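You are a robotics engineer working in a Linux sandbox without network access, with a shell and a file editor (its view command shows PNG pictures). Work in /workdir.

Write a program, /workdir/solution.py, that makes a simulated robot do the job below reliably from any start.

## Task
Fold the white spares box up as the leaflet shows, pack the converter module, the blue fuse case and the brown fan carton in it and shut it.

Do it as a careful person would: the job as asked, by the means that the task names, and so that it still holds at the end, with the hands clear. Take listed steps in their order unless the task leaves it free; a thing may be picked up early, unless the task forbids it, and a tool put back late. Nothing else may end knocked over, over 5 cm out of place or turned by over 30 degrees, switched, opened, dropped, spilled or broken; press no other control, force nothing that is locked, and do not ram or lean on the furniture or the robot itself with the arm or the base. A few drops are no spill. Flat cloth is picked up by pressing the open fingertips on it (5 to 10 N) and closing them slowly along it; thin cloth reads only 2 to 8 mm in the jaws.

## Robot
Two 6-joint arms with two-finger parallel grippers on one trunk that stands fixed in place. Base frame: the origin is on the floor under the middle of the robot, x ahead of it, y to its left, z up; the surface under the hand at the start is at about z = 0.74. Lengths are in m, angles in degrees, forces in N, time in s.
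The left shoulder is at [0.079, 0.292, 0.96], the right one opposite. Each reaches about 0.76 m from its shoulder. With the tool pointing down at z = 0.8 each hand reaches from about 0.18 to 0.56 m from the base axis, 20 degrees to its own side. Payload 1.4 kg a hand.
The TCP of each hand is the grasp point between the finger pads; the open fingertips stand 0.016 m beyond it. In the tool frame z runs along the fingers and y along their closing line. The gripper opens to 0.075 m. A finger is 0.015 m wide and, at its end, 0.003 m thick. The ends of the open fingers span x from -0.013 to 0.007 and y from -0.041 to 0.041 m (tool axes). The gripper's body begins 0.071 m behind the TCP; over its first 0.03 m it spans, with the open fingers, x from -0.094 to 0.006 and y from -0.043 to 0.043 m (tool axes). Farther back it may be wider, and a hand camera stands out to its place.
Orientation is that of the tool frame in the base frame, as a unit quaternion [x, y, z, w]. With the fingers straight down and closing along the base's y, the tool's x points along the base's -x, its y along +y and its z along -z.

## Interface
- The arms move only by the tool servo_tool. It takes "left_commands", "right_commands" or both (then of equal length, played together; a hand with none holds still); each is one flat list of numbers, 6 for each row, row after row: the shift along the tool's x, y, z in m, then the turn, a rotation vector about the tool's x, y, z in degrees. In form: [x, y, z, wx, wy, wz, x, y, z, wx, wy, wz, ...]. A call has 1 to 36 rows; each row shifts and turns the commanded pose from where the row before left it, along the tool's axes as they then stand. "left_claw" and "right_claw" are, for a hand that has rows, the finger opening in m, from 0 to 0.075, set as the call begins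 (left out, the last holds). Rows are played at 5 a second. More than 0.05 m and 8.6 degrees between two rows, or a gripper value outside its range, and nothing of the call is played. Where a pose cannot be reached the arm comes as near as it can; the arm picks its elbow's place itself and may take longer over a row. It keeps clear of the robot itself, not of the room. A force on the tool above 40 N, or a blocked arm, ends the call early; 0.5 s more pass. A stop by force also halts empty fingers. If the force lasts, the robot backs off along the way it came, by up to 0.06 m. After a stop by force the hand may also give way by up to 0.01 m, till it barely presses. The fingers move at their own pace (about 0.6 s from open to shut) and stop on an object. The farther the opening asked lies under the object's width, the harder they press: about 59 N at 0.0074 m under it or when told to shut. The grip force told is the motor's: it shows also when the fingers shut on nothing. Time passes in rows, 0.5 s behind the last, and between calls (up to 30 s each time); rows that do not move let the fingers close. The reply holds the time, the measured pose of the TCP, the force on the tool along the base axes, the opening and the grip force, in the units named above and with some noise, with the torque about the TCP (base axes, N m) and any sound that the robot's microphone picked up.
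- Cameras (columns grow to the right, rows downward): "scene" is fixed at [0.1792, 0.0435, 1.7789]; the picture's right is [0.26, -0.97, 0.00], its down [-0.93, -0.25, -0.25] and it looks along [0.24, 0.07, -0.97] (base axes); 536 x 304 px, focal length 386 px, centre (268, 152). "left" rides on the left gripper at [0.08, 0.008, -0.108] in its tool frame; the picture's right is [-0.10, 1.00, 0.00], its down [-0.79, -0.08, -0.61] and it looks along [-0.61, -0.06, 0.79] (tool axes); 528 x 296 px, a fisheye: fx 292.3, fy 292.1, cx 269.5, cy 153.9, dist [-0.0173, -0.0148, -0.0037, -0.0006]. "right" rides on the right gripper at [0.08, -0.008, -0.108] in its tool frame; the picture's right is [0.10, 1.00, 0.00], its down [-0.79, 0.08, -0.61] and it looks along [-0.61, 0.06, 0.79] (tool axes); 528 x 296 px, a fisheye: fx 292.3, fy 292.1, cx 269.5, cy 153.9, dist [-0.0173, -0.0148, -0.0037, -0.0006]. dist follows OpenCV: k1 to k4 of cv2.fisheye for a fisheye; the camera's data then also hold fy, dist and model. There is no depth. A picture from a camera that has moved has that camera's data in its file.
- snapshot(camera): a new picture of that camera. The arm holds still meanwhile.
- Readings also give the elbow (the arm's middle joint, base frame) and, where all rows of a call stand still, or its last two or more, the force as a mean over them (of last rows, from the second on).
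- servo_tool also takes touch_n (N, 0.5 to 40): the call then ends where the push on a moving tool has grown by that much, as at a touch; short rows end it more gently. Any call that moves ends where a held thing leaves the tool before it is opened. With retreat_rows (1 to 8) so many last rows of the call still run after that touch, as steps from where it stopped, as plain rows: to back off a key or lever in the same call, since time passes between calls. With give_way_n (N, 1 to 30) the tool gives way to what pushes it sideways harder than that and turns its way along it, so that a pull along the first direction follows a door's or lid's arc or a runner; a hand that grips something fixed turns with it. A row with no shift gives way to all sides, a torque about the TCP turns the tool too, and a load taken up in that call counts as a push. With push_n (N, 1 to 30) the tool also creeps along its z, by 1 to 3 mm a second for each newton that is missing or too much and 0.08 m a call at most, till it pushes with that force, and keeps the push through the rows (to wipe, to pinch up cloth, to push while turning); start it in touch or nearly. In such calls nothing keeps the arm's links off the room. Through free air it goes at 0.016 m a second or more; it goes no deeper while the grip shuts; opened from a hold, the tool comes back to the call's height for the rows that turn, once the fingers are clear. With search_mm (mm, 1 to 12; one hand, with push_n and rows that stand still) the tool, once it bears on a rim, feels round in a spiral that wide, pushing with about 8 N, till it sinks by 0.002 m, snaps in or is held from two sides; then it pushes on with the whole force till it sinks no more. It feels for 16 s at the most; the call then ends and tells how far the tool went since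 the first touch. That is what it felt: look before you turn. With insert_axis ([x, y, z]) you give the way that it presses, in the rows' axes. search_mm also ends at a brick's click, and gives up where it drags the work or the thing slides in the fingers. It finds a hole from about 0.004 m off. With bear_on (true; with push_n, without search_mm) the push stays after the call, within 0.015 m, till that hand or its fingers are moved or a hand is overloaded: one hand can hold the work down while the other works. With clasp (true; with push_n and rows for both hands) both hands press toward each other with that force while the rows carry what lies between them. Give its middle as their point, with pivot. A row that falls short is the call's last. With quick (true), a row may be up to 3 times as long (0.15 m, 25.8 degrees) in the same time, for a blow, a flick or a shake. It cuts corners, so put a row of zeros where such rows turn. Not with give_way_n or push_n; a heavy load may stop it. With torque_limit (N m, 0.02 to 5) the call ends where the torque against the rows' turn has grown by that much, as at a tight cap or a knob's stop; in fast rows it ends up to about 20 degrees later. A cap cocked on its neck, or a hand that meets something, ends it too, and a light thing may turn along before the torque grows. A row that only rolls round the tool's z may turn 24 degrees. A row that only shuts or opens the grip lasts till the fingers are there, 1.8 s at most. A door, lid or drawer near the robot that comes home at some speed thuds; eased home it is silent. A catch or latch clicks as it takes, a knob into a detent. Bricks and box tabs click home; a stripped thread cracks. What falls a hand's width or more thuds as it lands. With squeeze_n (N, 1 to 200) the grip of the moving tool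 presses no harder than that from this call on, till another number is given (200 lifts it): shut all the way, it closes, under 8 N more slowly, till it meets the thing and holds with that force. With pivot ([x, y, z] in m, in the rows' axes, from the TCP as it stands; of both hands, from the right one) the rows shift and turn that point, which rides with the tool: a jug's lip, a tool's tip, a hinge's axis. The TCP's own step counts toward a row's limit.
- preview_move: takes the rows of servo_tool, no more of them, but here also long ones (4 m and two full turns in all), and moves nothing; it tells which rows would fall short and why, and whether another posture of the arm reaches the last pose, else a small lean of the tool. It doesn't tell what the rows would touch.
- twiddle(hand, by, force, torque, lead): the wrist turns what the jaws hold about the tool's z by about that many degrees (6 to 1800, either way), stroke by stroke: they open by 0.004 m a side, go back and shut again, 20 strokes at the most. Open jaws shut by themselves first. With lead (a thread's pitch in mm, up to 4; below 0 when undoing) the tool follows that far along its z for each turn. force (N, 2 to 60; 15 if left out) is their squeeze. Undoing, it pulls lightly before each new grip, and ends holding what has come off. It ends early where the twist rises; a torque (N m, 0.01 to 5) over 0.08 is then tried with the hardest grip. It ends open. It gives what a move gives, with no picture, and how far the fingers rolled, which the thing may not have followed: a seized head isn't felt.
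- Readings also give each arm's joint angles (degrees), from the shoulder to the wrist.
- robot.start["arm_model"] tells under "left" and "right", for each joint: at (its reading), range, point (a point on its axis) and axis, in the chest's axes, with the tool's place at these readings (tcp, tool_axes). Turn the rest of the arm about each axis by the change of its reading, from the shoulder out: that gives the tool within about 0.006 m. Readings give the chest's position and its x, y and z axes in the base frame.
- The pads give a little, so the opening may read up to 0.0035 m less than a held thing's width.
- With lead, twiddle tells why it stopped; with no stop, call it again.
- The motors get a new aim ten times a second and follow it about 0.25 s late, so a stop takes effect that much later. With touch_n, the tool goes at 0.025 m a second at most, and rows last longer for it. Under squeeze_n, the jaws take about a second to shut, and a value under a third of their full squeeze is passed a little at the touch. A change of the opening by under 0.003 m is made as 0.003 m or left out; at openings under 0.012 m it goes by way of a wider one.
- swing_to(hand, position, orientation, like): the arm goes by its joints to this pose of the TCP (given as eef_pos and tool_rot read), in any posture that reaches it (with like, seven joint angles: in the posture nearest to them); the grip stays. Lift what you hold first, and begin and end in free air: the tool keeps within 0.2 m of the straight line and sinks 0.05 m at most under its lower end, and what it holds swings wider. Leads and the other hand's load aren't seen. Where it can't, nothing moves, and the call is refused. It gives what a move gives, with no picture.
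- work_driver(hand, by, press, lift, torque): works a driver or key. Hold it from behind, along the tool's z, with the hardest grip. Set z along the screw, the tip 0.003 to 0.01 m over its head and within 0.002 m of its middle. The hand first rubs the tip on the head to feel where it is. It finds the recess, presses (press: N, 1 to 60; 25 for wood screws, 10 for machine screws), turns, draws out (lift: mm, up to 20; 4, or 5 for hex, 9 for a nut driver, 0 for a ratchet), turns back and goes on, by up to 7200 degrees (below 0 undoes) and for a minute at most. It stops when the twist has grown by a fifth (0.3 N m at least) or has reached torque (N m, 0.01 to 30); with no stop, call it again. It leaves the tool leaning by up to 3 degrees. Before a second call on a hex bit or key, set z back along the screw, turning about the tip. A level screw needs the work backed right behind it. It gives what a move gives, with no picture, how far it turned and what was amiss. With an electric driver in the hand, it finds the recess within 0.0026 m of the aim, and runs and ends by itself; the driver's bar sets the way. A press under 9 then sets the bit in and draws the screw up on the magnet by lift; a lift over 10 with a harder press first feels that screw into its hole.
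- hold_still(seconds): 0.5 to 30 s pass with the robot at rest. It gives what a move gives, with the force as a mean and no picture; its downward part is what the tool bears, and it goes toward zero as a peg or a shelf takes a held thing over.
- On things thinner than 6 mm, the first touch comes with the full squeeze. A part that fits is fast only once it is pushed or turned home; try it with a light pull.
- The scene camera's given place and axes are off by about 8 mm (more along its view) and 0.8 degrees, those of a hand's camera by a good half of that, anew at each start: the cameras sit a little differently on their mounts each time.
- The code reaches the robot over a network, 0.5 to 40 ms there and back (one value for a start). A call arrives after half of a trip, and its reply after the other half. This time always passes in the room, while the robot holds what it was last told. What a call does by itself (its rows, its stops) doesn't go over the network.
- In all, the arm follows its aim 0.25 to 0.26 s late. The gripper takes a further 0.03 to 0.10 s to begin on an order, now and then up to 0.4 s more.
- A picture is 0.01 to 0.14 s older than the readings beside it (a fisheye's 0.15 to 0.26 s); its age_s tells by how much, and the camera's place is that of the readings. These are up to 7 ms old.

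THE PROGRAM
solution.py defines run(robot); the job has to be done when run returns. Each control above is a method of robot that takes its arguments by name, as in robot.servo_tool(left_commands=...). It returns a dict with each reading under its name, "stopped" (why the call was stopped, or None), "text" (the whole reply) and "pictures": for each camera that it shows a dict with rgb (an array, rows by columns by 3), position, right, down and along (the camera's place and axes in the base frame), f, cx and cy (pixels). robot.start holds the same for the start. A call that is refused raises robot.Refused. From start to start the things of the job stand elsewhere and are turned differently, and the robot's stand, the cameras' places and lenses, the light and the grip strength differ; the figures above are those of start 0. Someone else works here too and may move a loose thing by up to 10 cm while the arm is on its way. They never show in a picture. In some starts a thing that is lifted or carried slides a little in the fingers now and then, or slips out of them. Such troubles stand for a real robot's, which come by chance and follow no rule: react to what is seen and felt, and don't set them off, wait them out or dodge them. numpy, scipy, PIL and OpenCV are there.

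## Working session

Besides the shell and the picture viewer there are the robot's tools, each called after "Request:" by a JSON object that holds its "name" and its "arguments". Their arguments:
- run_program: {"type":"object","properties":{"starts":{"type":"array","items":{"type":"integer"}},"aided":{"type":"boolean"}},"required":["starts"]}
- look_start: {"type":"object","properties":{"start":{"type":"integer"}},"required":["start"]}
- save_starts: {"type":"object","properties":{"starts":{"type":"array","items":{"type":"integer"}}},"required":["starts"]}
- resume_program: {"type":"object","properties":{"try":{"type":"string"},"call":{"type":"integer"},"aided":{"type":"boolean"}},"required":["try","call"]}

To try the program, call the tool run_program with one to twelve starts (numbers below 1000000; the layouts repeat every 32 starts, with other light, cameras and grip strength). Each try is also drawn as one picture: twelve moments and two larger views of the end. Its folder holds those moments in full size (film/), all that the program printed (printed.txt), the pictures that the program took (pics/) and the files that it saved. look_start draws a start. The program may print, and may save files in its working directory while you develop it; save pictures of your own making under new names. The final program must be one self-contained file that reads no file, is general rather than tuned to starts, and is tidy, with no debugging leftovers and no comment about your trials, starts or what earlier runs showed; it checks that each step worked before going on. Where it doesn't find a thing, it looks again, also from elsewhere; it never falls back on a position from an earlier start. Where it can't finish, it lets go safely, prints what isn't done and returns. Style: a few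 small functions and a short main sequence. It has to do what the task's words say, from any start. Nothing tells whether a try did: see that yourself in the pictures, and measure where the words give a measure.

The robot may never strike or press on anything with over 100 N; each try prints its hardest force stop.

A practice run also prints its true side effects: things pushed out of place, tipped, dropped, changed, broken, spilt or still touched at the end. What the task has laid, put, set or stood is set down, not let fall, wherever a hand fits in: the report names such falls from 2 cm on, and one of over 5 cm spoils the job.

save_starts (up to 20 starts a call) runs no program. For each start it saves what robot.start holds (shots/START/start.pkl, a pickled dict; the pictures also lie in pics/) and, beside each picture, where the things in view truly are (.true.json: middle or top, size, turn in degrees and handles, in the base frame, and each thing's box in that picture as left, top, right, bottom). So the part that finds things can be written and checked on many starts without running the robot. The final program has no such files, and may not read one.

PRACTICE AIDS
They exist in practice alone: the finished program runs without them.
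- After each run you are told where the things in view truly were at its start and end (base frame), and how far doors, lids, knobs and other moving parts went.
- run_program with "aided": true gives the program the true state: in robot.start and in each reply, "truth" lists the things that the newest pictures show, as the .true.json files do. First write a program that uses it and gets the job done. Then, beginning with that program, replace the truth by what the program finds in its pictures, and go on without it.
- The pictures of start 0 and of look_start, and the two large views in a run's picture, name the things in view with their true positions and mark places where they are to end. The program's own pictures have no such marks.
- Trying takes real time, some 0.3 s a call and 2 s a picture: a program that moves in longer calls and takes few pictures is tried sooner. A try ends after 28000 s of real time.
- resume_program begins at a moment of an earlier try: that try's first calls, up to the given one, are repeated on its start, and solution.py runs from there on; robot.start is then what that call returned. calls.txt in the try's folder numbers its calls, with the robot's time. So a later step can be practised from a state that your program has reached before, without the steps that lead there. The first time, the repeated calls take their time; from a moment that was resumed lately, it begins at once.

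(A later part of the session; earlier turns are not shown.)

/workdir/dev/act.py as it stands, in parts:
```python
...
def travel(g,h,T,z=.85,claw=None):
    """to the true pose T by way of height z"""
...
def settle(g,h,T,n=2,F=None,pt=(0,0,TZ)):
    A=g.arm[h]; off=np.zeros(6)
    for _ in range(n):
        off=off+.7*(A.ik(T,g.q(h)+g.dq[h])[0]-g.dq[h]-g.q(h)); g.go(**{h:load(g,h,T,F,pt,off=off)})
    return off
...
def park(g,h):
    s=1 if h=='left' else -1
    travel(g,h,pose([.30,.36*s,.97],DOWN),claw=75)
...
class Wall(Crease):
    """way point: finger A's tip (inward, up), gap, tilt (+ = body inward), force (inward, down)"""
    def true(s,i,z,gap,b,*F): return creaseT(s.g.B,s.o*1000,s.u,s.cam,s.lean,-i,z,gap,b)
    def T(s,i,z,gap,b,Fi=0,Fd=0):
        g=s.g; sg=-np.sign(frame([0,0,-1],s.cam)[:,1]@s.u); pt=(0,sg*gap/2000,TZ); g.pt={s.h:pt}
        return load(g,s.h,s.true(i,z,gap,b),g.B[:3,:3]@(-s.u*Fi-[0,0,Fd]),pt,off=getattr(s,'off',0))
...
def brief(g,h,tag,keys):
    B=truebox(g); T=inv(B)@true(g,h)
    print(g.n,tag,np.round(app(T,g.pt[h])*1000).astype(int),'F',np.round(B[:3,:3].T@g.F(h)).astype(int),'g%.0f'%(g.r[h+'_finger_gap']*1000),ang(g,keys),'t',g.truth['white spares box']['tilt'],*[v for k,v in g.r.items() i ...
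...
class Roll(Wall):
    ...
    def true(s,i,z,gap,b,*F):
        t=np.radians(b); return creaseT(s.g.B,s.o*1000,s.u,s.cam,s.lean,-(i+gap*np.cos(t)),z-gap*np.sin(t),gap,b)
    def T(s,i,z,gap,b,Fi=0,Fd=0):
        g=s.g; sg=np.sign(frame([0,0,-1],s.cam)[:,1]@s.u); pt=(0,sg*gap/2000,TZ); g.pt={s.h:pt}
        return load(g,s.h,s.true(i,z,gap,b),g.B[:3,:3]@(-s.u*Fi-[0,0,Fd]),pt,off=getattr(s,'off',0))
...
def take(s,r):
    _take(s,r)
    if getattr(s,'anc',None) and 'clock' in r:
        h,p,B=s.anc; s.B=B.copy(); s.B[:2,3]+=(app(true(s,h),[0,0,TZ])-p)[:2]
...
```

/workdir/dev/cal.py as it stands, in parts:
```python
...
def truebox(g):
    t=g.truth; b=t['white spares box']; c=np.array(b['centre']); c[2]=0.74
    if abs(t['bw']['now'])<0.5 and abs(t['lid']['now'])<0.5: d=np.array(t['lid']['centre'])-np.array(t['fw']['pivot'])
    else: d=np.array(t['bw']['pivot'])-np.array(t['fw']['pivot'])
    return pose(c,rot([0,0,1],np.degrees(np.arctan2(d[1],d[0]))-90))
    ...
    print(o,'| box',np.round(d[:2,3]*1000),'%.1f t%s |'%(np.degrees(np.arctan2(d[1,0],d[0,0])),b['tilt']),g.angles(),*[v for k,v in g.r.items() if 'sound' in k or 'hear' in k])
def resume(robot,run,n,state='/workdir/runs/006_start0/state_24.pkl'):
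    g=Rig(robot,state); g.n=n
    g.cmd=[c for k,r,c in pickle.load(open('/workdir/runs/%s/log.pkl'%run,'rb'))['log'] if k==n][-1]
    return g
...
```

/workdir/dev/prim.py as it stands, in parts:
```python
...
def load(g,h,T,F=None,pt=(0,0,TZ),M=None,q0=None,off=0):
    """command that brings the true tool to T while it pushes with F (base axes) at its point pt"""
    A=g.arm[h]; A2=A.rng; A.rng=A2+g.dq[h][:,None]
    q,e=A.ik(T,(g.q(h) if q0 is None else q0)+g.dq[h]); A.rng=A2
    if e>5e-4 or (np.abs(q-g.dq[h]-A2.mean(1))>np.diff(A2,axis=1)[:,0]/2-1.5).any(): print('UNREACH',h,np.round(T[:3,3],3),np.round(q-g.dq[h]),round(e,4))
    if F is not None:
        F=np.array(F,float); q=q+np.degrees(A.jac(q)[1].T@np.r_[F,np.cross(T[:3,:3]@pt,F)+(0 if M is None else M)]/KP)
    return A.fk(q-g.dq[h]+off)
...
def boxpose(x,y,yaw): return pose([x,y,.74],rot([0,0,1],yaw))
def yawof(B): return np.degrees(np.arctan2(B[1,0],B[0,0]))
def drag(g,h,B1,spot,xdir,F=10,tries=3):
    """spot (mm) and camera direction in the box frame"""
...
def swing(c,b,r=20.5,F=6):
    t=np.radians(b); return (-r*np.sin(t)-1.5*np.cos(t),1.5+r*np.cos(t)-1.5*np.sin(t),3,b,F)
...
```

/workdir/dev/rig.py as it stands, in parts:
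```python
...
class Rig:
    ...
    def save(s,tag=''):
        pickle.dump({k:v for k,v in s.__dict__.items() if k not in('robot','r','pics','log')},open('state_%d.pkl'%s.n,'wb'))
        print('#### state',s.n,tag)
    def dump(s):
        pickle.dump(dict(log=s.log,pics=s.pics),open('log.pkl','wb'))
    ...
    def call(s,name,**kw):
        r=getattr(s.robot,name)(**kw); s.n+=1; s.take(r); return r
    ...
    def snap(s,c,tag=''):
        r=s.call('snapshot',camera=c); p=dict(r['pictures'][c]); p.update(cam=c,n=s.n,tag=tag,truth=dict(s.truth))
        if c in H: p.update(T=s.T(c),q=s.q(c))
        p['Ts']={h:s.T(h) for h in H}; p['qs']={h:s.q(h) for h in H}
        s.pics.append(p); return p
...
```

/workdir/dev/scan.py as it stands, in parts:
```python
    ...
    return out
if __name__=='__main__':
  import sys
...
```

View /workdir/v/map0.png

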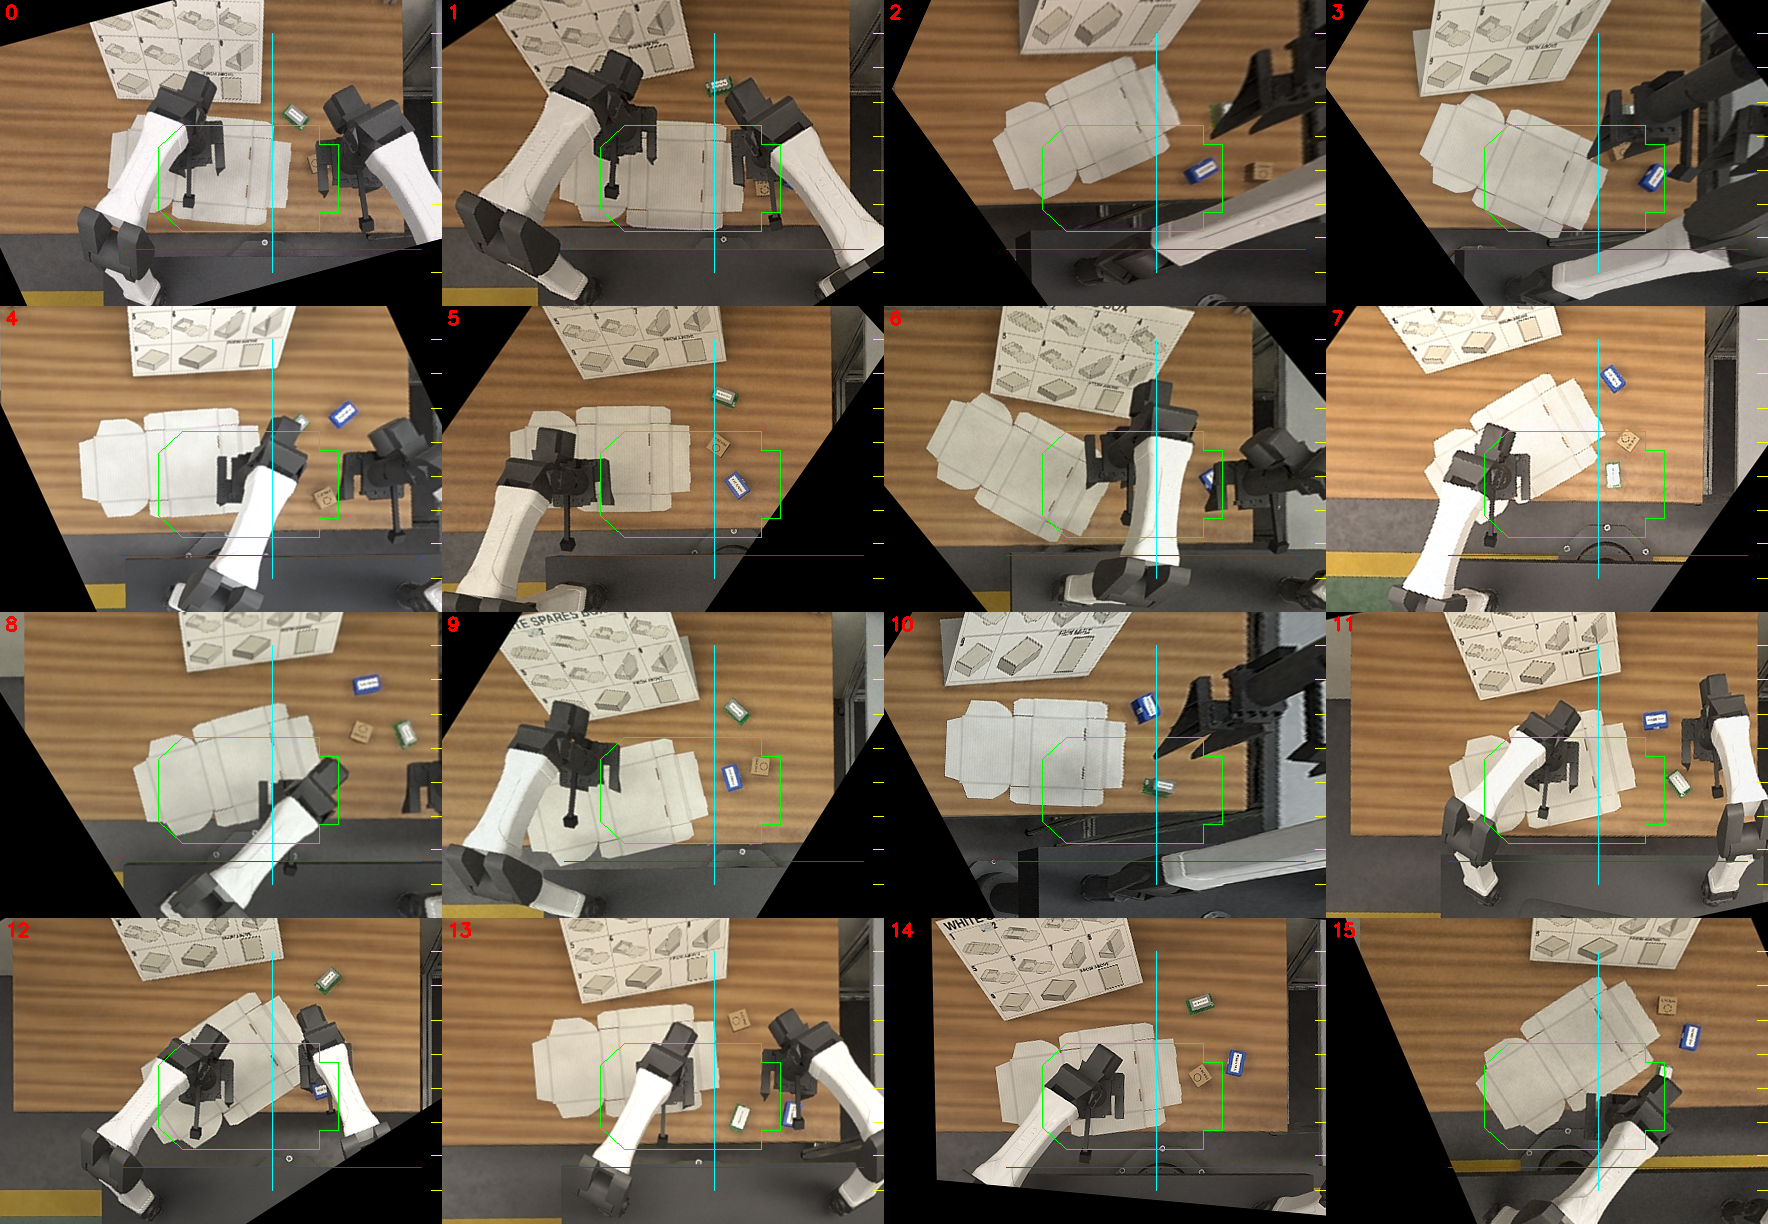

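```bash
cd /workdir && cat >> dev/act.py <<'E'
def wall(g,h,o,u,cam,ln=0): return Wall(g,h,o,u,cam,ln)
def passes(c,key,L=53.5,d=15,F=28,sq=16,top=32,n=6,hold=8):
    g=c.g; a=lambda: round(sum(g.truth[k]['now'] for k in key.split()),1); b0=-5
    travel(g,c.h,c.true(d,70,75,b0),claw=75); c.go((d,12,75,b0)); c.off=settle(g,c.h,c.true(d,12,75,b0),1)
    c.go((d,3,75,b0,0,3),step=.005); c.go((d,3,75,b0,0,F)); w=75
    for i in range(n):
        c.go((d,3,w-5,b0,0,F),claw=0,squeeze_n=sq,still=5); w=c.gap(); o=[a(),round(w,1)]
        t=top if i else 22
        c.go((d,3,w-1,t/2,0,F),(d,3,w-5,t,0,F),turn=5,still=2); w1=c.gap(); o+=[a(),round(w1,1)]
        if w1<40: c.go((d,3,w1,t,0,F),still=2); w1=c.gap(); o+=[a(),round(w1,1)]
        g.call('hold_still',seconds=30 if w1<30 else hold); o+=[a(),round(c.gap())]
        c.go((d,3,(w1+w)/2+3,t,0,F*.6),claw=min(75,(w1+w)/2+3),squeeze_n=200,still=1)
        c.go((d,3,w+2,t/2,0,F*.6),claw=min(75,w+2)); c.go((d,3,w+2,b0,0,F)); w=w+2
        brief(g,c.h,str(o),key)
        if w1<30: break
    c.go((d,3,w,0),still=1); c.go((d,12,w,0)); g.B=truebox(g)
def closing(c,key,d=42,F=25,t=28):
    g=c.g
    c.go((d,12,75,0),claw=75,still=1); c.go((d,3,75,0,0,3),step=.005); c.go((d,3,75,5,0,F)); brief(g,c.h,'down',key)
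    for w,b in((62,t*.7),(50,t),(40,t),(32,t),(27,t),(23,t)):
        c.go((d,3,w,b,0,F),claw=w,still=1); brief(g,c.h,'%d f%.0f'%(w,g.r[c.h+'_grasp_force']),key)
    g.call('hold_still',seconds=30); brief(g,c.h,'held',key)
    for w,b in((35,t),(50,t),(62,t*.7),(75,5)): c.go((d,3,w,b,0,F*.6),claw=w)
    c.go((d,3,75,0)); c.go((d,75,75,0)); brief(g,c.h,'rest',key); g.B=truebox(g)
E
cat > solution.py <<'E'
import sys; sys.path.insert(0,'/workdir/dev')
from act import *
def run(robot):
    g=resume(robot,'006_start0',24)
    try: main(g)
    finally: g.dump()
def main(g):
    park(g,'right'); g.snap('scene'); g.B=truebox(g); print(g.B[:3,3],yawof(g.B))
    drag(g,'left',boxpose(.39,.25,0),(0,20),(-1,0,0)); g.save()
    c=wall(g,'left',(-101.5,0,0),(-1,0,0),(0,1,0)); passes(c,'sL'); g.save(); closing(c,'sL'); g.save(); g.snap('scene'); g.B=truebox(g); print(g.B[:3,3],yawof(g.B))
E
```

```text
(no output)
```

Request:
{"name": "resume_program", "arguments": {"try": "006_start0", "call": 24, "aided": true}}

```text
start 0: the program crashed; ended at 67 s after 37 calls; force stops 0; side effects: sp box is still touched; picture: runs/054_start0/film.png
truly, at the start (base frame, m): white spares box middle [0.415, 0.133, 0.741], turned -5.0 degrees; converter module middle [0.571, -0.081, 0.749], turned -130.0 degrees; white spares box inside top [0.415, 0.135, 0.743], turned -5.0 degrees; blue fuse case middle [0.406, -0.308, 0.749], turned -120.0 degrees; brown fan carton middle [0.434, -0.145, 0.749], turned 18.0 degrees; white spares box left side middle [0.287, 0.144, 0.741], turned to 0.0 degrees (shut 90.0, open 0.0); white spares box back wall middle [0.424, 0.241, 0.741], turned to -0.0 degrees (shut 90.0, open 0.0); white spares box left back ear middle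 [0.297, 0.251, 0.741], turned to 0.0 degrees (shut 90.0, open 0.0); white spares box front wall middle [0.406, 0.025, 0.741], turned to -0.0 degrees (shut 90.0, open 0.0); white spares box left front ear middle [0.278, 0.037, 0.741], turned to -0.0 degrees (shut 90.0, open 0.0); white spares box wall top middle [0.403, -0.005, 0.741], turned to -0.0 degrees (shut 90.0, open 0.0); white spares box right side middle [0.543, 0.122, 0.741], turned to 0.0 degrees (shut 90.0, open 0.0); white spares box lid middle [0.433, 0.344, 0.741], turned to 0.0 degrees (shut 90.0, open 0.0); white spares box left lid wing middle [0.317, 0.357, 0.741], turned to 0.0 degrees (shut 90.0, open 0.0); white spares box right back ear middle [0.552, 0.229, 0.741], turned to 0.0 degrees (shut 90.0, open 0.0); white spares box inner wall middle [0.4, -0.034, 0.741], turned to -0.0 degrees (shut 90.0, open 0.0)
truly, at the end (base frame, m): white spares box middle [0.391, 0.243, 0.741], turned -3.0 degrees; converter module middle [0.571, -0.081, 0.749], turned -130.0 degrees; white spares box inside top [0.391, 0.245, 0.743], turned -3.0 degrees; blue fuse case middle [0.406, -0.308, 0.749], turned -120.0 degrees; brown fan carton middle [0.434, -0.145, 0.749], turned 18.0 degrees; white spares box left side middle [0.263, 0.251, 0.742], turned to 0.2 degrees (shut 90.0, open 0.0); white spares box left back ear middle [0.269, 0.358, 0.742], turned to 0.1 degrees (shut 90.0, open 0.0); white spares box left front ear middle [0.257, 0.143, 0.742], turned to 0.1 degrees (shut 90.0, open 0.0); white spares box back wall middle [0.397, 0.351, 0.741], turned to 0.0 degrees (shut 90.0, open 0.0); white spares box front wall middle [0.384, 0.135, 0.742], turned to 0.1 degrees (shut 90.0, open 0.0);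 white spares box wall top middle [0.383, 0.105, 0.742], turned to -0.0 degrees (shut 90.0, open 0.0); white spares box left lid wing middle [0.286, 0.464, 0.742], turned to 0.0 degrees (shut 90.0, open 0.0); white spares box inner wall middle [0.381, 0.076, 0.742], turned to 0.0 degrees (shut 90.0, open 0.0); white spares box lid middle [0.403, 0.454, 0.742], turned to -0.0 degrees (shut 90.0, open 0.0); white spares box right side middle [0.519, 0.236, 0.742], turned to 0.2 degrees (shut 90.0, open 0.0); white spares box right back ear middle [0.525, 0.343, 0.742], turned to 0.2 degrees (shut 90.0, open 0.0)
truly, parts that move: white spares box left side turns from 90 (shut) to 0 (open) degrees: 0 at the start, 0 to 0.2 on the way, 0.2 at the end; white spares box back wall turns from 90 (shut) to 0 (open) degrees: -0 at the start, -0 to -0 on the way, 0 at the end; white spares box left back ear turns from 90 (shut) to 0 (open) degrees: 0 at the start, 0 to 0.1 on the way, 0.1 at the end; white spares box front wall turns from 90 (shut) to 0 (open) degrees: -0 at the start, -0 to 0.2 on the way, 0.1 at the end; white spares box left front ear turns from 90 (shut) to 0 (open) degrees: -0 at the start, -0 to 0.2 on the way, 0.1 at the end; white spares box wall top turns from 90 (shut) to 0 (open) degrees: -0 at the start, -0 to -0 on the way, -0 at the end; white spares box right side turns from 90 (shut) to 0 (open) degrees: 0 at the start, 0 to 0.2 on the way, 0.2 at the end; white spares box lid turns from 90 (shut) to 0 (open) degrees: 0 at the start, 0 to 0 on the way, -0 at the end
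[0.415 0.133 0.74 ] -4.893527055115314
drag err [-35. 114.] 4.9
drag err [-1. 28.] 3.9
drag err [-1.  7.] 3.3
#### state 54 
STOP  ["left : row 2 (row 2: the arm would meet the robot's body; short by 0.019 m and 4.0 degrees)"]
Traceback (most recent call last):
  File "solution.py", line 5, in run
    try: main(g)
         ~~~~^^^
  File "solution.py", line 10, in main
    c=wall(g,'left',(-101.5,0,0),(-1,0,0),(0,1,0)); passes(c,'sL'); g.save(); closing(c,'sL'); g.save(); g.snap('scene'); g.B=truebox(g); print(g.B[:3,3],yawof(g.B))
                                                    ~~~~~~^^^^^^^^
  File "/workdir/dev/act.py", line 191, in passes
    c.go((d,3,75,b0,0,3),step=.005); c.go((d,3,75,b0,0,F)); w=75
                                     ~~~~^^^^^^^^^^^^^^^^^
  File "/workdir/dev/prim.py", line 41, in go
    return s.g.go(**{s.h:[s.T(*w) for w in way]},**kw)
           ~~~~~~^^^^^^^^^^^^^^^^^^^^^^^^^^^^^^^^^^^^^
  File "/workdir/dev/rig.py", line 78, in go
    if short and getattr(s,'strict',True): raise RuntimeError('short')
                                           ^^^^^^^^^^^^^^^^^^^^^^^^^^^
RuntimeError: short
```

```bash
cd /workdir && sed -i "s/boxpose(.39,.25,0),(0,20),(-1,0,0))/boxpose(.43,.25,0),(0,40),(-1,0,0),F=14)/" solution.py
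```

```text
(no output)
```

Request:
{"name": "resume_program", "arguments": {"try": "006_start0", "call": 24, "aided": true}}

```text
start 0: the program ran to its end; ended at 200 s after 80 calls; force stops 0; side effects: none; picture: runs/055_start0/film.png
truly, at the start (base frame, m): white spares box middle [0.415, 0.133, 0.741], turned -5.0 degrees; converter module middle [0.571, -0.081, 0.749], turned -130.0 degrees; white spares box inside top [0.415, 0.135, 0.743], turned -5.0 degrees; blue fuse case middle [0.406, -0.308, 0.749], turned -120.0 degrees; brown fan carton middle [0.434, -0.145, 0.749], turned 18.0 degrees; white spares box left side middle [0.287, 0.144, 0.741], turned to 0.0 degrees (shut 90.0, open 0.0); white spares box back wall middle [0.424, 0.241, 0.741], turned to -0.0 degrees (shut 90.0, open 0.0); white spares box left back ear middle [0.297, 0.251, 0.741], turned to 0.0 degrees (shut 90.0, open 0.0); white spares box front wall middle [0.406, 0.025, 0.741], turned to -0.0 degrees (shut 90.0, open 0.0); white spares box left front ear middle [0.278, 0.037, 0.741], turned to -0.0 degrees (shut 90.0, open 0.0); white spares box wall top middle [0.403, -0.005, 0.741], turned to -0.0 degrees (shut 90.0, open 0.0); white spares box right side middle [0.543, 0.122, 0.741], turned to 0.0 degrees (shut 90.0, open 0.0); white spares box lid middle [0.433, 0.344, 0.741], turned to 0.0 degrees (shut 90.0, open 0.0); white spares box left lid wing middle [0.317, 0.357, 0.741], turned to 0.0 degrees (shut 90.0, open 0.0); white spares box right back ear middle [0.552, 0.229, 0.741], turned to 0.0 degrees (shut 90.0, open 0.0); white spares box inner wall middle [0.4, -0.034, 0.741], turned to -0.0 degrees (shut 90.0, open 0.0)
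truly, at the end (base frame, m): white spares box middle [0.435, 0.243, 0.741], turned 0.0 degrees; converter module middle [0.571, -0.081, 0.749], turned -130.0 degrees; white spares box inside top [0.435, 0.245, 0.743], turned 0.0 degrees; blue fuse case middle [0.406, -0.308, 0.749], turned -120.0 degrees; brown fan carton middle [0.434, -0.145, 0.749], turned 18.0 degrees; white spares box left side middle [0.308, 0.243, 0.748], turned to 13.3 degrees (shut 90.0, open 0.0); white spares box left back ear middle [0.308, 0.351, 0.748], turned to 0.3 degrees (shut 90.0, open 0.0); white spares box left front ear middle [0.308, 0.136, 0.748], turned to 1.0 degrees (shut 90.0, open 0.0); white spares box back wall middle [0.435, 0.351, 0.742], turned to 0.0 degrees (shut 90.0, open 0.0); white spares box front wall middle [0.435, 0.135, 0.742], turned to 0.3 degrees (shut 90.0, open 0.0); white spares box wall top middle [0.435, 0.105, 0.742], turned to -0.1 degrees (shut 90.0, open 0.0); white spares box inner wall middle [0.435, 0.075, 0.742], turned to -0.1 degrees (shut 90.0, open 0.0); white spares box left lid wing middle [0.318, 0.458, 0.742], turned to 0.7 degrees (shut 90.0, open 0.0); white spares box right side middle [0.563, 0.243, 0.742], turned to 0.2 degrees (shut 90.0, open 0.0); white spares box lid middle [0.436, 0.454, 0.742], turned to -0.0 degrees (shut 90.0, open 0.0); white spares box right back ear middle [0.563, 0.35, 0.742], turned to 0.1 degrees (shut 90.0, open 0.0)
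truly, parts that move: white spares box left side turns from 90 (shut) to 0 (open) degrees: 0 at the start, 0 to 52.9 on the way, 13.3 at the end; white spares box back wall turns from 90 (shut) to 0 (open) degrees: -0 at the start, -0 to 1.6 on the way, 0 at the end; white spares box left back ear turns from 90 (shut) to 0 (open) degrees: 0 at the start, 0 to 0.4 on the way, 0.3 at the end; white spares box front wall turns from 90 (shut) to 0 (open) degrees: -0 at the start, -0 to 0.9 on the way, 0.3 at the end; white spares box left front ear turns from 90 (shut) to 0 (open) degrees: -0 at the start, -0 to 1.3 on the way, 1 at the end; white spares box wall top turns from 90 (shut) to 0 (open) degrees: -0 at the start, -0.1 to -0 on the way, -0.1 at the end; white spares box right side turns from 90 (shut) to 0 (open) degrees: 0 at the start, 0 to 0.2 on the way, 0.2 at the end; white spares box lid turns from 90 (shut) to 0 (open) degrees: 0 at the start, -0.2 to 0 on the way, -0 at the end
[0.415 0.133 0.74 ] -4.893527055115314
drag err [  5. 118.] 4.9
drag err [ 2. 19.] 2.2
drag err [-0. 10.] 1.2
#### state 53 
66 [0.2, 59.8, 30.2, 53.8, 28.1, 49] [-111    0   -4] F [-2 -2 32] g62 sL 7 t 0
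72 [7.6, 49.6, 44.9, 49.3, 44.9, 49] [-111    0   -4] F [-1 -2 32] g52 sL 16 t 0
78 [15.6, 48.6, 52.9, 48.3, 52.9, 48] [-110   -1   -3] F [-1 -3 29] g51 sL 5 t 5
85 [4.4, 43.8, 11.2, 2.2, 11.2, 0.0, 11.3, 0] [-111   -1   -3] F [ 2 -2 30] g46 sL 4 t 4
#### state 87 
90 down [-63  -3  -2] F [ 0  0 23] g75 sL 12 t 0
91 62 f0 [-61  -1  -2] F [-2  0 23] g61 sL 13 t 0
92 50 f0 [-61   0  -3] F [-2  1 22] g49 sL 13 t 0
93 40 f0 [-61  -1  -3] F [-2  0 23] g39 sL 13 t 0
94 32 f0 [-61   1  -3] F [-2  0 23] g31 sL 13 t 0
95 27 f0 [-61   1  -3] F [-2  0 24] g26 sL 13 t 0
96 23 f0 [-61   0  -4] F [-2  0 24] g22 sL 13 t 0
97 held [-61   0  -3] F [-1  0 23] g22 sL 13 t 0
103 rest [-60  -1  69] F [-1  0 -2] g75 sL 13 t 0
#### state 103 
[0.435 0.243 0.74 ] -0.19554797627085918
```

```bash
cd /workdir
cat >> dev/act.py <<'E'
def passes(c,key,L=53.5,F=28,sq=16,top=32,n=6,hold=8,goal=88,dmax=44):
    g=c.g; a=lambda: round(sum(g.truth[k]['now'] for k in key.split()),1); r=np.radians
    for i in range(n):
        a0=a(); e=L*np.cos(r(a0))+1.5*np.sin(r(a0)); b0=-4.5 if a0<6 else 0; d=min(69-e,dmax+4); w=d+e-3
        if i==0: travel(g,c.h,c.true(d,70,75,b0),claw=75)
        c.go((d,12,75,b0),claw=75); c.off=settle(g,c.h,c.true(d,12,75,b0),1)
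        c.go((d,3,75,b0,0,3),step=.005); d-=4; c.go((d,3,w,b0,0,3),claw=w,still=1); c.go((d,3,w,b0,0,F))
        c.go((d,3,w,b0,0,F),claw=0,squeeze_n=sq,still=2); w=c.gap(); o=[a(),round(w,1)]
        t=top if i else 25
        if w>30: c.go((d,3,w-2,t/2,0,F),(d,3,w-7,t,0,F),turn=5,still=2)
        else: c.go((d,3,w,t,0,F),turn=5,still=2)
        w1=c.gap(); o+=[a(),round(w1,1)]
        if w1<42: c.go((d,3,w1,t,0,F),still=2); w1=c.gap(); o+=[a(),round(w1,1)]
        g.call('hold_still',seconds=30 if w1<35 else hold); w1=c.gap(); o+=[a(),round(w1)]
        c.go((d,3,w1+10,t,0,F*.4),claw=min(75,w1+10),squeeze_n=200,still=1)
        c.go((d,3,75,t*.7,0,5),claw=75,still=1); c.go((d,3,75,0,0,2),(d,12,75,0)); g.B=truebox(g)
        brief(g,c.h,'d%.0f '%d+str(o)+' box %s %.1f'%(np.round(g.B[:2,3]*1000),yawof(g.B)),key)
        if a()>goal: break
    c.go((d,75,75,0))
E
cat > solution.py <<'E'
import sys; sys.path.insert(0,'/workdir/dev')
from act import *
def run(robot):
    g=resume(robot,'055_start0',53)
    try: main(g)
    finally: g.dump()
def main(g):
    g.snap('scene'); g.B=truebox(g)
    c=wall(g,'left',(-101.5,0,0),(-1,0,0),(0,1,0)); passes(c,'sL',n=5); g.save(); g.snap('scene'); g.B=truebox(g); print(g.B[:3,3],yawof(g.B))
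E
```

```text
(no output)
```

Request:
{"name": "resume_program", "arguments": {"try": "055_start0", "call": 53, "aided": true}}

```text
start 0: the program ran to its end; ended at 189 s after 61 calls; force stops 0; side effects: none; picture: runs/056_start0/film.png
truly, at the start (base frame, m): white spares box middle [0.415, 0.133, 0.741], turned -5.0 degrees; converter module middle [0.571, -0.081, 0.749], turned -130.0 degrees; white spares box inside top [0.415, 0.135, 0.743], turned -5.0 degrees; blue fuse case middle [0.406, -0.308, 0.749], turned -120.0 degrees; brown fan carton middle [0.434, -0.145, 0.749], turned 18.0 degrees; white spares box left side middle [0.287, 0.144, 0.741], turned to 0.0 degrees (shut 90.0, open 0.0); white spares box back wall middle [0.424, 0.241, 0.741], turned to -0.0 degrees (shut 90.0, open 0.0); white spares box left back ear middle [0.297, 0.251, 0.741], turned to 0.0 degrees (shut 90.0, open 0.0); white spares box front wall middle [0.406, 0.025, 0.741], turned to -0.0 degrees (shut 90.0, open 0.0); white spares box left front ear middle [0.278, 0.037, 0.741], turned to -0.0 degrees (shut 90.0, open 0.0); white spares box wall top middle [0.403, -0.005, 0.741], turned to -0.0 degrees (shut 90.0, open 0.0); white spares box right side middle [0.543, 0.122, 0.741], turned to 0.0 degrees (shut 90.0, open 0.0); white spares box lid middle [0.433, 0.344, 0.741], turned to 0.0 degrees (shut 90.0, open 0.0); white spares box left lid wing middle [0.317, 0.357, 0.741], turned to 0.0 degrees (shut 90.0, open 0.0); white spares box right back ear middle [0.552, 0.229, 0.741], turned to 0.0 degrees (shut 90.0, open 0.0); white spares box inner wall middle [0.4, -0.034, 0.741], turned to -0.0 degrees (shut 90.0, open 0.0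)
truly, at the end (base frame, m): white spares box middle [0.454, 0.242, 0.741], turned 1.0 degrees; converter module middle [0.571, -0.081, 0.749], turned -130.0 degrees; white spares box inside top [0.454, 0.244, 0.743], turned 1.0 degrees; blue fuse case middle [0.406, -0.308, 0.749], turned -120.0 degrees; brown fan carton middle [0.434, -0.145, 0.749], turned 18.0 degrees; white spares box left side middle [0.33, 0.24, 0.756], turned to 33.4 degrees (shut 90.0, open 0.0); white spares box left back ear middle [0.329, 0.348, 0.756], turned to 0.2 degrees (shut 90.0, open 0.0); white spares box left front ear middle [0.332, 0.133, 0.756], turned to -0.0 degrees (shut 90.0, open 0.0); white spares box back wall middle [0.452, 0.35, 0.741], turned to 0.0 degrees (shut 90.0, open 0.0); white spares box front wall middle [0.455, 0.134, 0.742], turned to 0.1 degrees (shut 90.0, open 0.0); white spares box wall top middle [0.456, 0.104, 0.742], turned to 0.0 degrees (shut 90.0, open 0.0); white spares box inner wall middle [0.456, 0.074, 0.742], turned to 0.0 degrees (shut 90.0, open 0.0); white spares box left lid wing middle [0.334, 0.455, 0.742], turned to 0.2 degrees (shut 90.0, open 0.0); white spares box lid middle [0.451, 0.453, 0.741], turned to 0.0 degrees (shut 90.0, open 0.0); white spares box right side middle [0.582, 0.244, 0.742], turned to 0.2 degrees (shut 90.0, open 0.0); white spares box right back ear middle [0.58, 0.351, 0.742], turned to 0.2 degrees (shut 90.0, open 0.0)
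truly, parts that move: white spares box left side turns from 90 (shut) to 0 (open) degrees: 0 at the start, 0 to 68.1 on the way, 33.4 at the end; white spares box back wall turns from 90 (shut) to 0 (open) degrees: -0 at the start, -0 to 0.1 on the way, 0 at the end; white spares box left back ear turns from 90 (shut) to 0 (open) degrees: 0 at the start, 0 to 0.3 on the way, 0.2 at the end; white spares box front wall turns from 90 (shut) to 0 (open) degrees: -0 at the start, -0 to 0.4 on the way, 0.1 at the end; white spares box left front ear turns from 90 (shut) to 0 (open) degrees: -0 at the start, -0 to -0 on the way, -0 at the end; white spares box wall top turns from 90 (shut) to 0 (open) degrees: -0 at the start, -0 to -0 on the way, 0 at the end; white spares box right side turns from 90 (shut) to 0 (open) degrees: 0 at the start, 0 to 0.2 on the way, 0.2 at the end; white spares box lid turns from 90 (shut) to 0 (open) degrees: 0 at the start, -0.1 to 0 on the way, 0 at the end
68 d11 [0.2, 57.0, 31.1, 49.3, 31.1, 49] box [429. 241.] -0.8 [-96   2   8] F [-1  1  0] g75 sL 10 t 0
79 d12 [10.1, 63.4, 40.3, 49.6, 40.1, 49] box [435. 242.] -0.2 [-95   2  12] F [ 0  0 -1] g75 sL 19 t 0
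90 d14 [19.3, 61.4, 53.2, 48.0, 53.0, 48] box [440. 242.] 0.2 [-96   1   9] F [ 2 -1 -1] g75 sL 26 t 0
101 d16 [25.7, 61.4, 57.9, 46.1, 57.9, 46] box [448. 242.] 0.4 [-96   3  13] F [ 1  0 -1] g75 sL 29 t 0
112 d18 [29.5, 60.5, 68.1, 45.4, 65.4, 43] box [454. 242.] 0.8 [-94   1  10] F [ 2 -1  0] g75 sL 33 t 0
#### state 113 
[0.454 0.242 0.74 ] 0.7821463540566641
```

```bash
cd /workdir && cat > solution.py <<'E'
import sys; sys.path.insert(0,'/workdir/dev')
from act import *
def run(robot):
    g=resume(robot,'056_start0',68)
    try: main(g)
    finally: g.dump()
def main(g):
    g.snap('scene'); g.B=truebox(g); key='sL'; L=53.5; r=np.radians
    c=wall(g,'left',(-101.5,0,0),(-1,0,0),(0,1,0)); a=lambda: g.truth[key]['now']
    for sq,F in((7,28),(7,28),(7,28)):
        a0=a(); e=L*np.cos(r(a0))+1.5*np.sin(r(a0)); b0=0; d=min(71-e,48); w=d+e-1
        c.go((d,12,75,b0),claw=75); c.off=settle(g,c.h,c.true(d,12,75,b0),1)
        c.go((d,3,75,b0,0,3),step=.005); d-=2; c.go((d,3,w,b0,0,3),claw=w,still=1); c.go((d,3,w,b0,0,F))
        P=lambda t:print(t,'f%.1f gap %.1f a %.1f'%(g.r['left_grasp_force'],c.gap(),a()),np.round(g.F('left')),np.round(truebox(g)[:2,3]*1000))
        P('pressed'); c.go((d,3,w,b0,0,F),claw=0,squeeze_n=sq,still=2); w=c.gap(); P('sq')
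        for t in(8,16,24,32):
            c.go((d,3,w-t/5,t,0,F),turn=4); P(t)
        g.call('hold_still',seconds=8); P('held'); w1=c.gap()
        c.go((d,3,w1+10,t,0,F*.4),claw=min(75,w1+10),squeeze_n=200,still=1)
        c.go((d,3,75,t*.7,0,5),claw=75,still=1); c.go((d,3,75,0,0,2),(d,12,75,0)); g.B=truebox(g); P('rest')
E
```

```text
(no output)
```

Request:
{"name": "resume_program", "arguments": {"try": "056_start0", "call": 68, "aided": true}}

```text
start 0: the program ran to its end; ended at 172 s after 43 calls; force stops 1, the hardest at 40 N; side effects: none; picture: runs/057_start0/film.png
truly, at the start (base frame, m): white spares box middle [0.415, 0.133, 0.741], turned -5.0 degrees; converter module middle [0.571, -0.081, 0.749], turned -130.0 degrees; white spares box inside top [0.415, 0.135, 0.743], turned -5.0 degrees; blue fuse case middle [0.406, -0.308, 0.749], turned -120.0 degrees; brown fan carton middle [0.434, -0.145, 0.749], turned 18.0 degrees; white spares box left side middle [0.287, 0.144, 0.741], turned to 0.0 degrees (shut 90.0, open 0.0); white spares box back wall middle [0.424, 0.241, 0.741], turned to -0.0 degrees (shut 90.0, open 0.0); white spares box left back ear middle [0.297, 0.251, 0.741], turned to 0.0 degrees (shut 90.0, open 0.0); white spares box front wall middle [0.406, 0.025, 0.741], turned to -0.0 degrees (shut 90.0, open 0.0); white spares box left front ear middle [0.278, 0.037, 0.741], turned to -0.0 degrees (shut 90.0, open 0.0); white spares box wall top middle [0.403, -0.005, 0.741], turned to -0.0 degrees (shut 90.0, open 0.0); white spares box right side middle [0.543, 0.122, 0.741], turned to 0.0 degrees (shut 90.0, open 0.0); white spares box lid middle [0.433, 0.344, 0.741], turned to 0.0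 degrees (shut 90.0, open 0.0); white spares box left lid wing middle [0.317, 0.357, 0.741], turned to 0.0 degrees (shut 90.0, open 0.0); white spares box right back ear middle [0.552, 0.229, 0.741], turned to 0.0 degrees (shut 90.0, open 0.0); white spares box inner wall middle [0.4, -0.034, 0.741], turned to -0.0 degrees (shut 90.0, open 0.0)
truly, at the end (base frame, m): white spares box middle [0.45, 0.244, 0.741], turned 1.0 degrees; converter module middle [0.571, -0.081, 0.749], turned -130.0 degrees; white spares box inside top [0.45, 0.246, 0.743], turned 1.0 degrees; blue fuse case middle [0.406, -0.308, 0.749], turned -120.0 degrees; brown fan carton middle [0.434, -0.145, 0.749], turned 18.0 degrees; white spares box left side middle [0.325, 0.242, 0.755], turned to 31.1 degrees (shut 90.0, open 0.0); white spares box left back ear middle [0.324, 0.35, 0.755], turned to 0.2 degrees (shut 90.0, open 0.0); white spares box left front ear middle [0.327, 0.135, 0.755], turned to -0.0 degrees (shut 90.0, open 0.0); white spares box back wall middle [0.448, 0.352, 0.742], turned to 0.0 degrees (shut 90.0, open 0.0); white spares box front wall middle [0.451, 0.136, 0.742], turned to 0.2 degrees (shut 90.0, open 0.0); white spares box wall top middle [0.451, 0.106, 0.742], turned to -0.1 degrees (shut 90.0, open 0.0); white spares box inner wall middle [0.452, 0.077, 0.742], turned to -0.1 degrees (shut 90.0, open 0.0); white spares box left lid wing middle [0.329, 0.457, 0.742], turned to 0.2 degrees (shut 90.0, open 0.0); white spares box lid middle [0.447, 0.455, 0.742], turned to -0.0 degrees (shut 90.0, open 0.0); white spares box right side middle [0.578, 0.246, 0.742], turned to 0.3 degrees (shut 90.0, open 0.0); white spares box right back ear middle [0.576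, 0.353, 0.742], turned to 0.3 degrees (shut 90.0, open 0.0)
truly, parts that move: white spares box left side turns from 90 (shut) to 0 (open) degrees: 0 at the start, 0 to 59.5 on the way, 31.1 at the end; white spares box back wall turns from 90 (shut) to 0 (open) degrees: -0 at the start, -0 to 0.2 on the way, 0 at the end; white spares box left back ear turns from 90 (shut) to 0 (open) degrees: 0 at the start, 0 to 0.3 on the way, 0.2 at the end; white spares box front wall turns from 90 (shut) to 0 (open) degrees: -0 at the start, -0 to 0.8 on the way, 0.2 at the end; white spares box left front ear turns from 90 (shut) to 0 (open) degrees: -0 at the start, -0 to -0 on the way, -0 at the end; white spares box wall top turns from 90 (shut) to 0 (open) degrees: -0 at the start, -0.1 to -0 on the way, -0.1 at the end; white spares box right side turns from 90 (shut) to 0 (open) degrees: 0 at the start, 0 to 0.3 on the way, 0.3 at the end; white spares box lid turns from 90 (shut) to 0 (open) degrees: 0 at the start, -0.3 to 0 on the way, -0 at the end
pressed f0.1 gap 69.8 a 9.9 [-1. -1. 24.] [428. 241.]
sq f5.9 gap 61.1 a 11.7 [-1. -1. 25.] [429. 241.]
8 f6.8 gap 57.6 a 21.6 [-1. -2. 27.] [429. 241.]
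16 f9.2 gap 51.8 a 28.1 [-1. -0. 24.] [431. 240.]
24 f7.0 gap 51.5 a 36.6 [-3.  0. 23.] [431. 240.]
32 f8.8 gap 48.6 a 44.2 [-4.  1. 24.] [432. 241.]
held f9.5 gap 48.6 a 44.3 [-3. -0. 23.] [432. 241.]
rest f0.1 gap 74.9 a 20.7 [ 1. -1.  0.] [433. 241.]
pressed f0.1 gap 69.8 a 20.7 [-1.  0. 24.] [433. 241.]
sq f9.9 gap 65.9 a 21.1 [-0. -0. 24.] [432. 241.]
8 f7.6 gap 62.1 a 31.7 [-2. -1. 25.] [433. 241.]
16 f4.0 gap 57.6 a 40.3 [-2.  1. 23.] [434. 241.]
24 f5.3 gap 51.8 a 47.8 [-3.  1. 24.] [436. 240.]
32 f6.5 gap 48.3 a 55.2 [-2.  2. 22.] [438. 240.]
held f6.1 gap 48.3 a 55.2 [-3.  1. 23.] [438. 240.]
rest f0.1 gap 74.9 a 28.9 [-1.  0. -0.] [439. 241.]
pressed f0.0 gap 69.8 a 28.8 [-1. -0. 23.] [438. 241.]
sq f10.3 gap 65.6 a 29.0 [ 1. -1. 24.] [438. 241.]
8 f7.9 gap 61.4 a 40.9 [-1. -2. 24.] [438. 241.]
16 f4.9 gap 57.0 a 51.6 [-2.  1. 23.] [439. 241.]
24 f4.2 gap 50.6 a 59.5 [-1. -1. 24.] [442. 241.]
STOP stopped in row 2 (left hand): the force on the tool passed its limit at 40 N (the readings []
32 f2.0 gap 46.4 a 52.2 [ 2. -0.  3.] [444. 243.]
held f1.4 gap 46.4 a 51.7 [ 1. -0.  2.] [445. 243.]
rest f0.1 gap 74.9 a 31.1 [ 1. -1. -2.] [450. 244.]
```

```bash
cd /workdir && cat > /tmp/an.py <<'E'
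import sys; sys.path.insert(0,'/workdir/dev')
from act import *
class G: pass
def replay(run,a,b,h='left'):
    st=pickle.load(open('/workdir/runs/006_start0/state_24.pkl','rb')); L=pickle.load(open('/workdir/runs/%s/log.pkl'%run,'rb'))['log']
    g=Rig.__new__(Rig); g.__dict__.update(st); g.log=[]
    for n,r,c in L:
        g.cmd=c; g.take(r)
        if a<=n<=b and 'clock' in r: yield n,g
if __name__=='__main__':
  for n,g in replay('057_start0',82,108):
    h='left'; B=truebox(g); T=inv(B)@true(g,h); w=g.r['left_finger_gap']; sg=np.sign(T[0,1])
    A=app(T,[0,sg*w/2,TZ])*1000; Bt=app(T,[0,-sg*w/2,TZ])*1000; a=g.truth['sL']['now']; E=np.array([-101.5-53.5*np.cos(np.radians(a)),0,1.5+53.5*np.sin(np.radians(a))])
    e=app(inv(T),E/1000)*1000
    print(n,'%.1f'%g.r['clock'],'A',A.round(1),'B',Bt.round(1),'tilt %.1f'%np.degrees(np.arcsin(-T[0,2])),'a',a,'edge in tool',e.round(1),'w/2 %.1f'%(w*500),np.round(g.r['left_ft_torque'],2))
E
python3 /tmp/an.py
```

```text
82 114.8 A [-105.3    2.3    1.7] B [-172.     1.9   35.1] tilt 26.6 a 20.7 edge in tool [ -2.  -12.4  19.4] w/2 37.3 [-0.03 -0.01  0.02]
83 116.2 A [-91.9   2.5  10.9] B [-166.8    3.2   12.2] tilt 1.0 a 20.7 edge in tool [ -3.  -22.4   7. ] w/2 37.4 [0.02 0.07 0.04]
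84 117.0 A [-80.3   0.4  12.5] B [-155.2    0.5   12.5] tilt -0.0 a 20.7 edge in tool [ -0.5 -33.7   7.5] w/2 37.4 [0.   0.02 0.02]
85 117.7 A [-80.7  -0.5  12.1] B [-155.6   -0.5   12.1] tilt -0.0 a 20.7 edge in tool [  0.5 -33.4   7.1] w/2 37.4 [-0.02  0.01 -0.03]
86 118.8 A [-85.8  -1.1   1.9] B [-160.6   -1.1    3.6] tilt 1.3 a 20.7 edge in tool [  1.  -28.7  -1.6] w/2 37.4 [ 0.03 -0.08  0.01]
87 119.8 A [-86.5  -1.5   2.3] B [-156.3   -1.7    3.2] tilt 0.8 a 20.7 edge in tool [  1.6 -30.4  -1.8] w/2 34.9 [-0.05 -0.09 -0.02]
88 120.9 A [-91.8  -3.6  -1.6] B [-161.6   -3.6    0.6] tilt 1.8 a 20.7 edge in tool [  3.3 -25.5  -4.7] w/2 34.9 [-0.03 -0.83  0.01]
89 126.8 A [-91.8  -2.7  -1.5] B [-157.6   -2.7    0.8] tilt 2.0 a 21.1 edge in tool [  2.4 -27.4  -4.8] w/2 33.0 [ 0.05 -0.75 -0.04]
90 128.0 A [-90.6  -1.8  -1.1] B [-151.9   -1.7    9.1] tilt 9.4 a 31.7 edge in tool [  1.5 -29.6  -5.7] w/2 31.1 [ 0.1  -0.7  -0.12]
91 129.4 A [-93.4  -1.9  -1.4] B [-148.5   -1.3   15.3] tilt 16.9 a 40.3 edge in tool [  1.3 -28.9  -6.3] w/2 28.8 [-0.08 -0.67 -0.06]
92 130.8 A [-98.6   0.4  -1.9] B [-145.6    1.3   20. ] tilt 25.0 a 47.8 edge in tool [ -1.2 -27.4  -7.2] w/2 25.9 [-0.07 -0.48 -0.08]
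93 132.3 A [-102.3    0.7   -2.5] B [-142.4    1.8   24.4] tilt 33.8 a 55.2 edge in tool [ -1.6 -27.2  -7.8] w/2 24.2 [-0.02 -0.29 -0.04]
94 140.8 A [-102.3    0.7   -2.6] B [-142.4    1.8   24.3] tilt 33.8 a 55.2 edge in tool [ -1.6 -27.3  -7.9] w/2 24.2 [-0.02 -0.33 -0.08]
95 141.9 A [-103.3    1.     0.1] B [-150.7    1.6   33.3] tilt 34.9 a 28.9 edge in tool [ -1.6 -23.6  18.9] w/2 28.9 [ 0.02 -0.01 -0.01]
96 143.0 A [-103.3    0.5    1.8] B [-170.     0.6   34.3] tilt 25.9 a 28.9 edge in tool [ -0.6 -14.6  12.2] w/2 37.1 [-0.04 -0.09 -0.03]
97 144.4 A [-94.3   1.4   9.1] B [-169.1    1.9   11.3] tilt 1.7 a 28.9 edge in tool [ -1.7 -17.1  -1.2] w/2 37.4 [0.01 0.05 0.04]
98 145.1 A [-79.   -2.2  12.4] B [-153.9   -1.9   12.6] tilt 0.2 a 28.9 edge in tool [  1.9 -32.    0.7] w/2 37.4 [-0.03  0.    0.  ]
99 145.8 A [-78.4   0.1  12.2] B [-153.3    0.1   12.6] tilt 0.3 a 28.9 edge in tool [ -0.1 -32.6   0.6] w/2 37.4 [-0.01 -0.07  0.05]
100 146.9 A [-82.5  -0.2   2.1] B [-157.    -0.4    3.5] tilt 1.0 a 28.9 edge in tool [  0.3 -29.   -8.6] w/2 37.3 [ 0.03 -0.05  0.  ]
101 147.9 A [-82.3  -0.4   2.1] B [-152.1   -0.4    2.9] tilt 0.7 a 28.8 edge in tool [  0.1 -31.5  -9. ] w/2 34.9 [-0.01 -0.01  0.02]
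102 149.0 A [-88.3  -3.   -2.1] B [-158.1   -2.8    0.2] tilt 1.9 a 28.8 edge in tool [  2.3 -26.1 -12. ] w/2 34.9 [ 0.11 -0.79  0.  ]
103 154.9 A [-89.6  -1.8  -1.9] B [-155.1   -1.7    0.3] tilt 1.9 a 29.0 edge in tool [  1.2 -26.9 -12. ] w/2 32.8 [ 0.04 -0.67 -0.05]
104 156.4 A [-86.8  -2.   -1.2] B [-147.4   -1.7    8.8] tilt 9.4 a 40.9 edge in tool [  1.3 -29.9 -12.9] w/2 30.7 [ 0.05 -0.6  -0.07]
105 157.8 A [-88.5  -1.1  -1.7] B [-142.9   -0.6   15.4] tilt 17.4 a 51.6 edge in tool [  0.4 -29.1 -13.8] w/2 28.5 [-0.04 -0.53 -0.06]
106 159.2 A [-94.3  -0.2  -2.2] B [-140.     0.6   19.4] tilt 25.2 a 59.5 edge in tool [ -0.7 -27.  -15. ] w/2 25.3 [-0.02 -0.35 -0.04]
107 160.2 A [-106.2    1.4    3.3] B [-146.2    1.6   26.7] tilt 30.2 a 52.2 edge in tool [ -1.4 -21.5  -5.4] w/2 23.2 [0.08 0.12 0.03]
108 168.8 A [-106.8    1.5    3. ] B [-146.9    1.8   26.4] tilt 30.2 a 51.7 edge in tool [ -1.5 -21.2  -5.6] w/2 23.2 [ 0.   -0.05  0.  ]
```

```bash
cd /workdir
cat >> dev/act.py <<'E'
def passes(c,key,L=53.5,F=20,sq=8,top=36,n=6,hold=30,first=True):
    g=c.g; a=lambda: round(sum(g.truth[k]['now'] for k in key.split()),1); r=np.radians
    for i in range(n):
        a0=a(); e=L*np.cos(r(a0))+1.5*np.sin(r(a0)); b0=-4.5 if a0<6 else 0; d=min(71-e,22); w=d+e-1
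        if i==0 and first: travel(g,c.h,c.true(d,70,75,b0),claw=75)
        c.go((d,12,75,b0),claw=75); c.off=settle(g,c.h,c.true(d,12,75,b0),1)
        c.go((d,3,75,b0,0,3),step=.005); d-=2; c.go((d,3,w,b0,0,3),claw=w,still=1); c.go((d,3,w,b0,0,F))
        c.go((d,3,w,b0,0,F),claw=0,squeeze_n=sq if a0<30 else 2*sq,still=2); w=c.gap(); o=[a(),round(w,1)]
        if w<25: print('pinched',o); return
        t=top; c.go((d-4,3,w-6,t/2,0,F),(d-10,3,w-14,t,0,F),turn=5,still=2); d-=10
        g.call('hold_still',seconds=hold); w1=c.gap(); o+=[a(),round(w1)]
        c.go((d,3,w1+10,t,0,F*.4),claw=min(75,w1+10),squeeze_n=200,still=1)
        c.go((d,3,75,t*.7,0,5),claw=75,still=1); c.go((d,3,75,0,0,2),(d,12,75,0)); g.B=truebox(g)
        brief(g,c.h,'d%.0f '%d+str(o)+' box %s %.1f'%(np.round(g.B[:2,3]*1000),yawof(g.B)),key)
def upright(c,key,b=34):
    g=c.g; c.go((0,3,6,0,0,2)); c.go((4,5,14,0),claw=14,squeeze_n=200); c.go((4,25,14,0)); g.B=truebox(g); c.go((1.5,25,3,0),claw=0,still=2); brief(g,c.h,'pinch',key)
    S=lambda b:(lambda s:(-s[0],s[1],s[2],s[3]))(swing(c,b,r=23.5))
    c.go(*[S(x) for x in np.linspace(0,b,6)[1:]],still=1); g.call('hold_still',seconds=30); brief(g,c.h,'swung',key)
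    c.go(*[S(x) for x in np.linspace(b,0,4)[1:]]); g.B=truebox(g)
E
cat > solution.py <<'E'
import sys; sys.path.insert(0,'/workdir/dev')
from act import *
def run(robot):
    g=resume(robot,'055_start0',53)
    try: main(g)
    finally: g.dump()
def main(g):
    g.snap('scene'); g.B=truebox(g); key='sL'
    c=wall(g,'left',(-101.5,0,0),(-1,0,0),(0,1,0),-10); passes(c,key); g.save(); upright(c,key); g.save()
    c.go((42,25,75,0),claw=75); closing(c,key,F=20); g.save()
E
```

```text
(no output)
```

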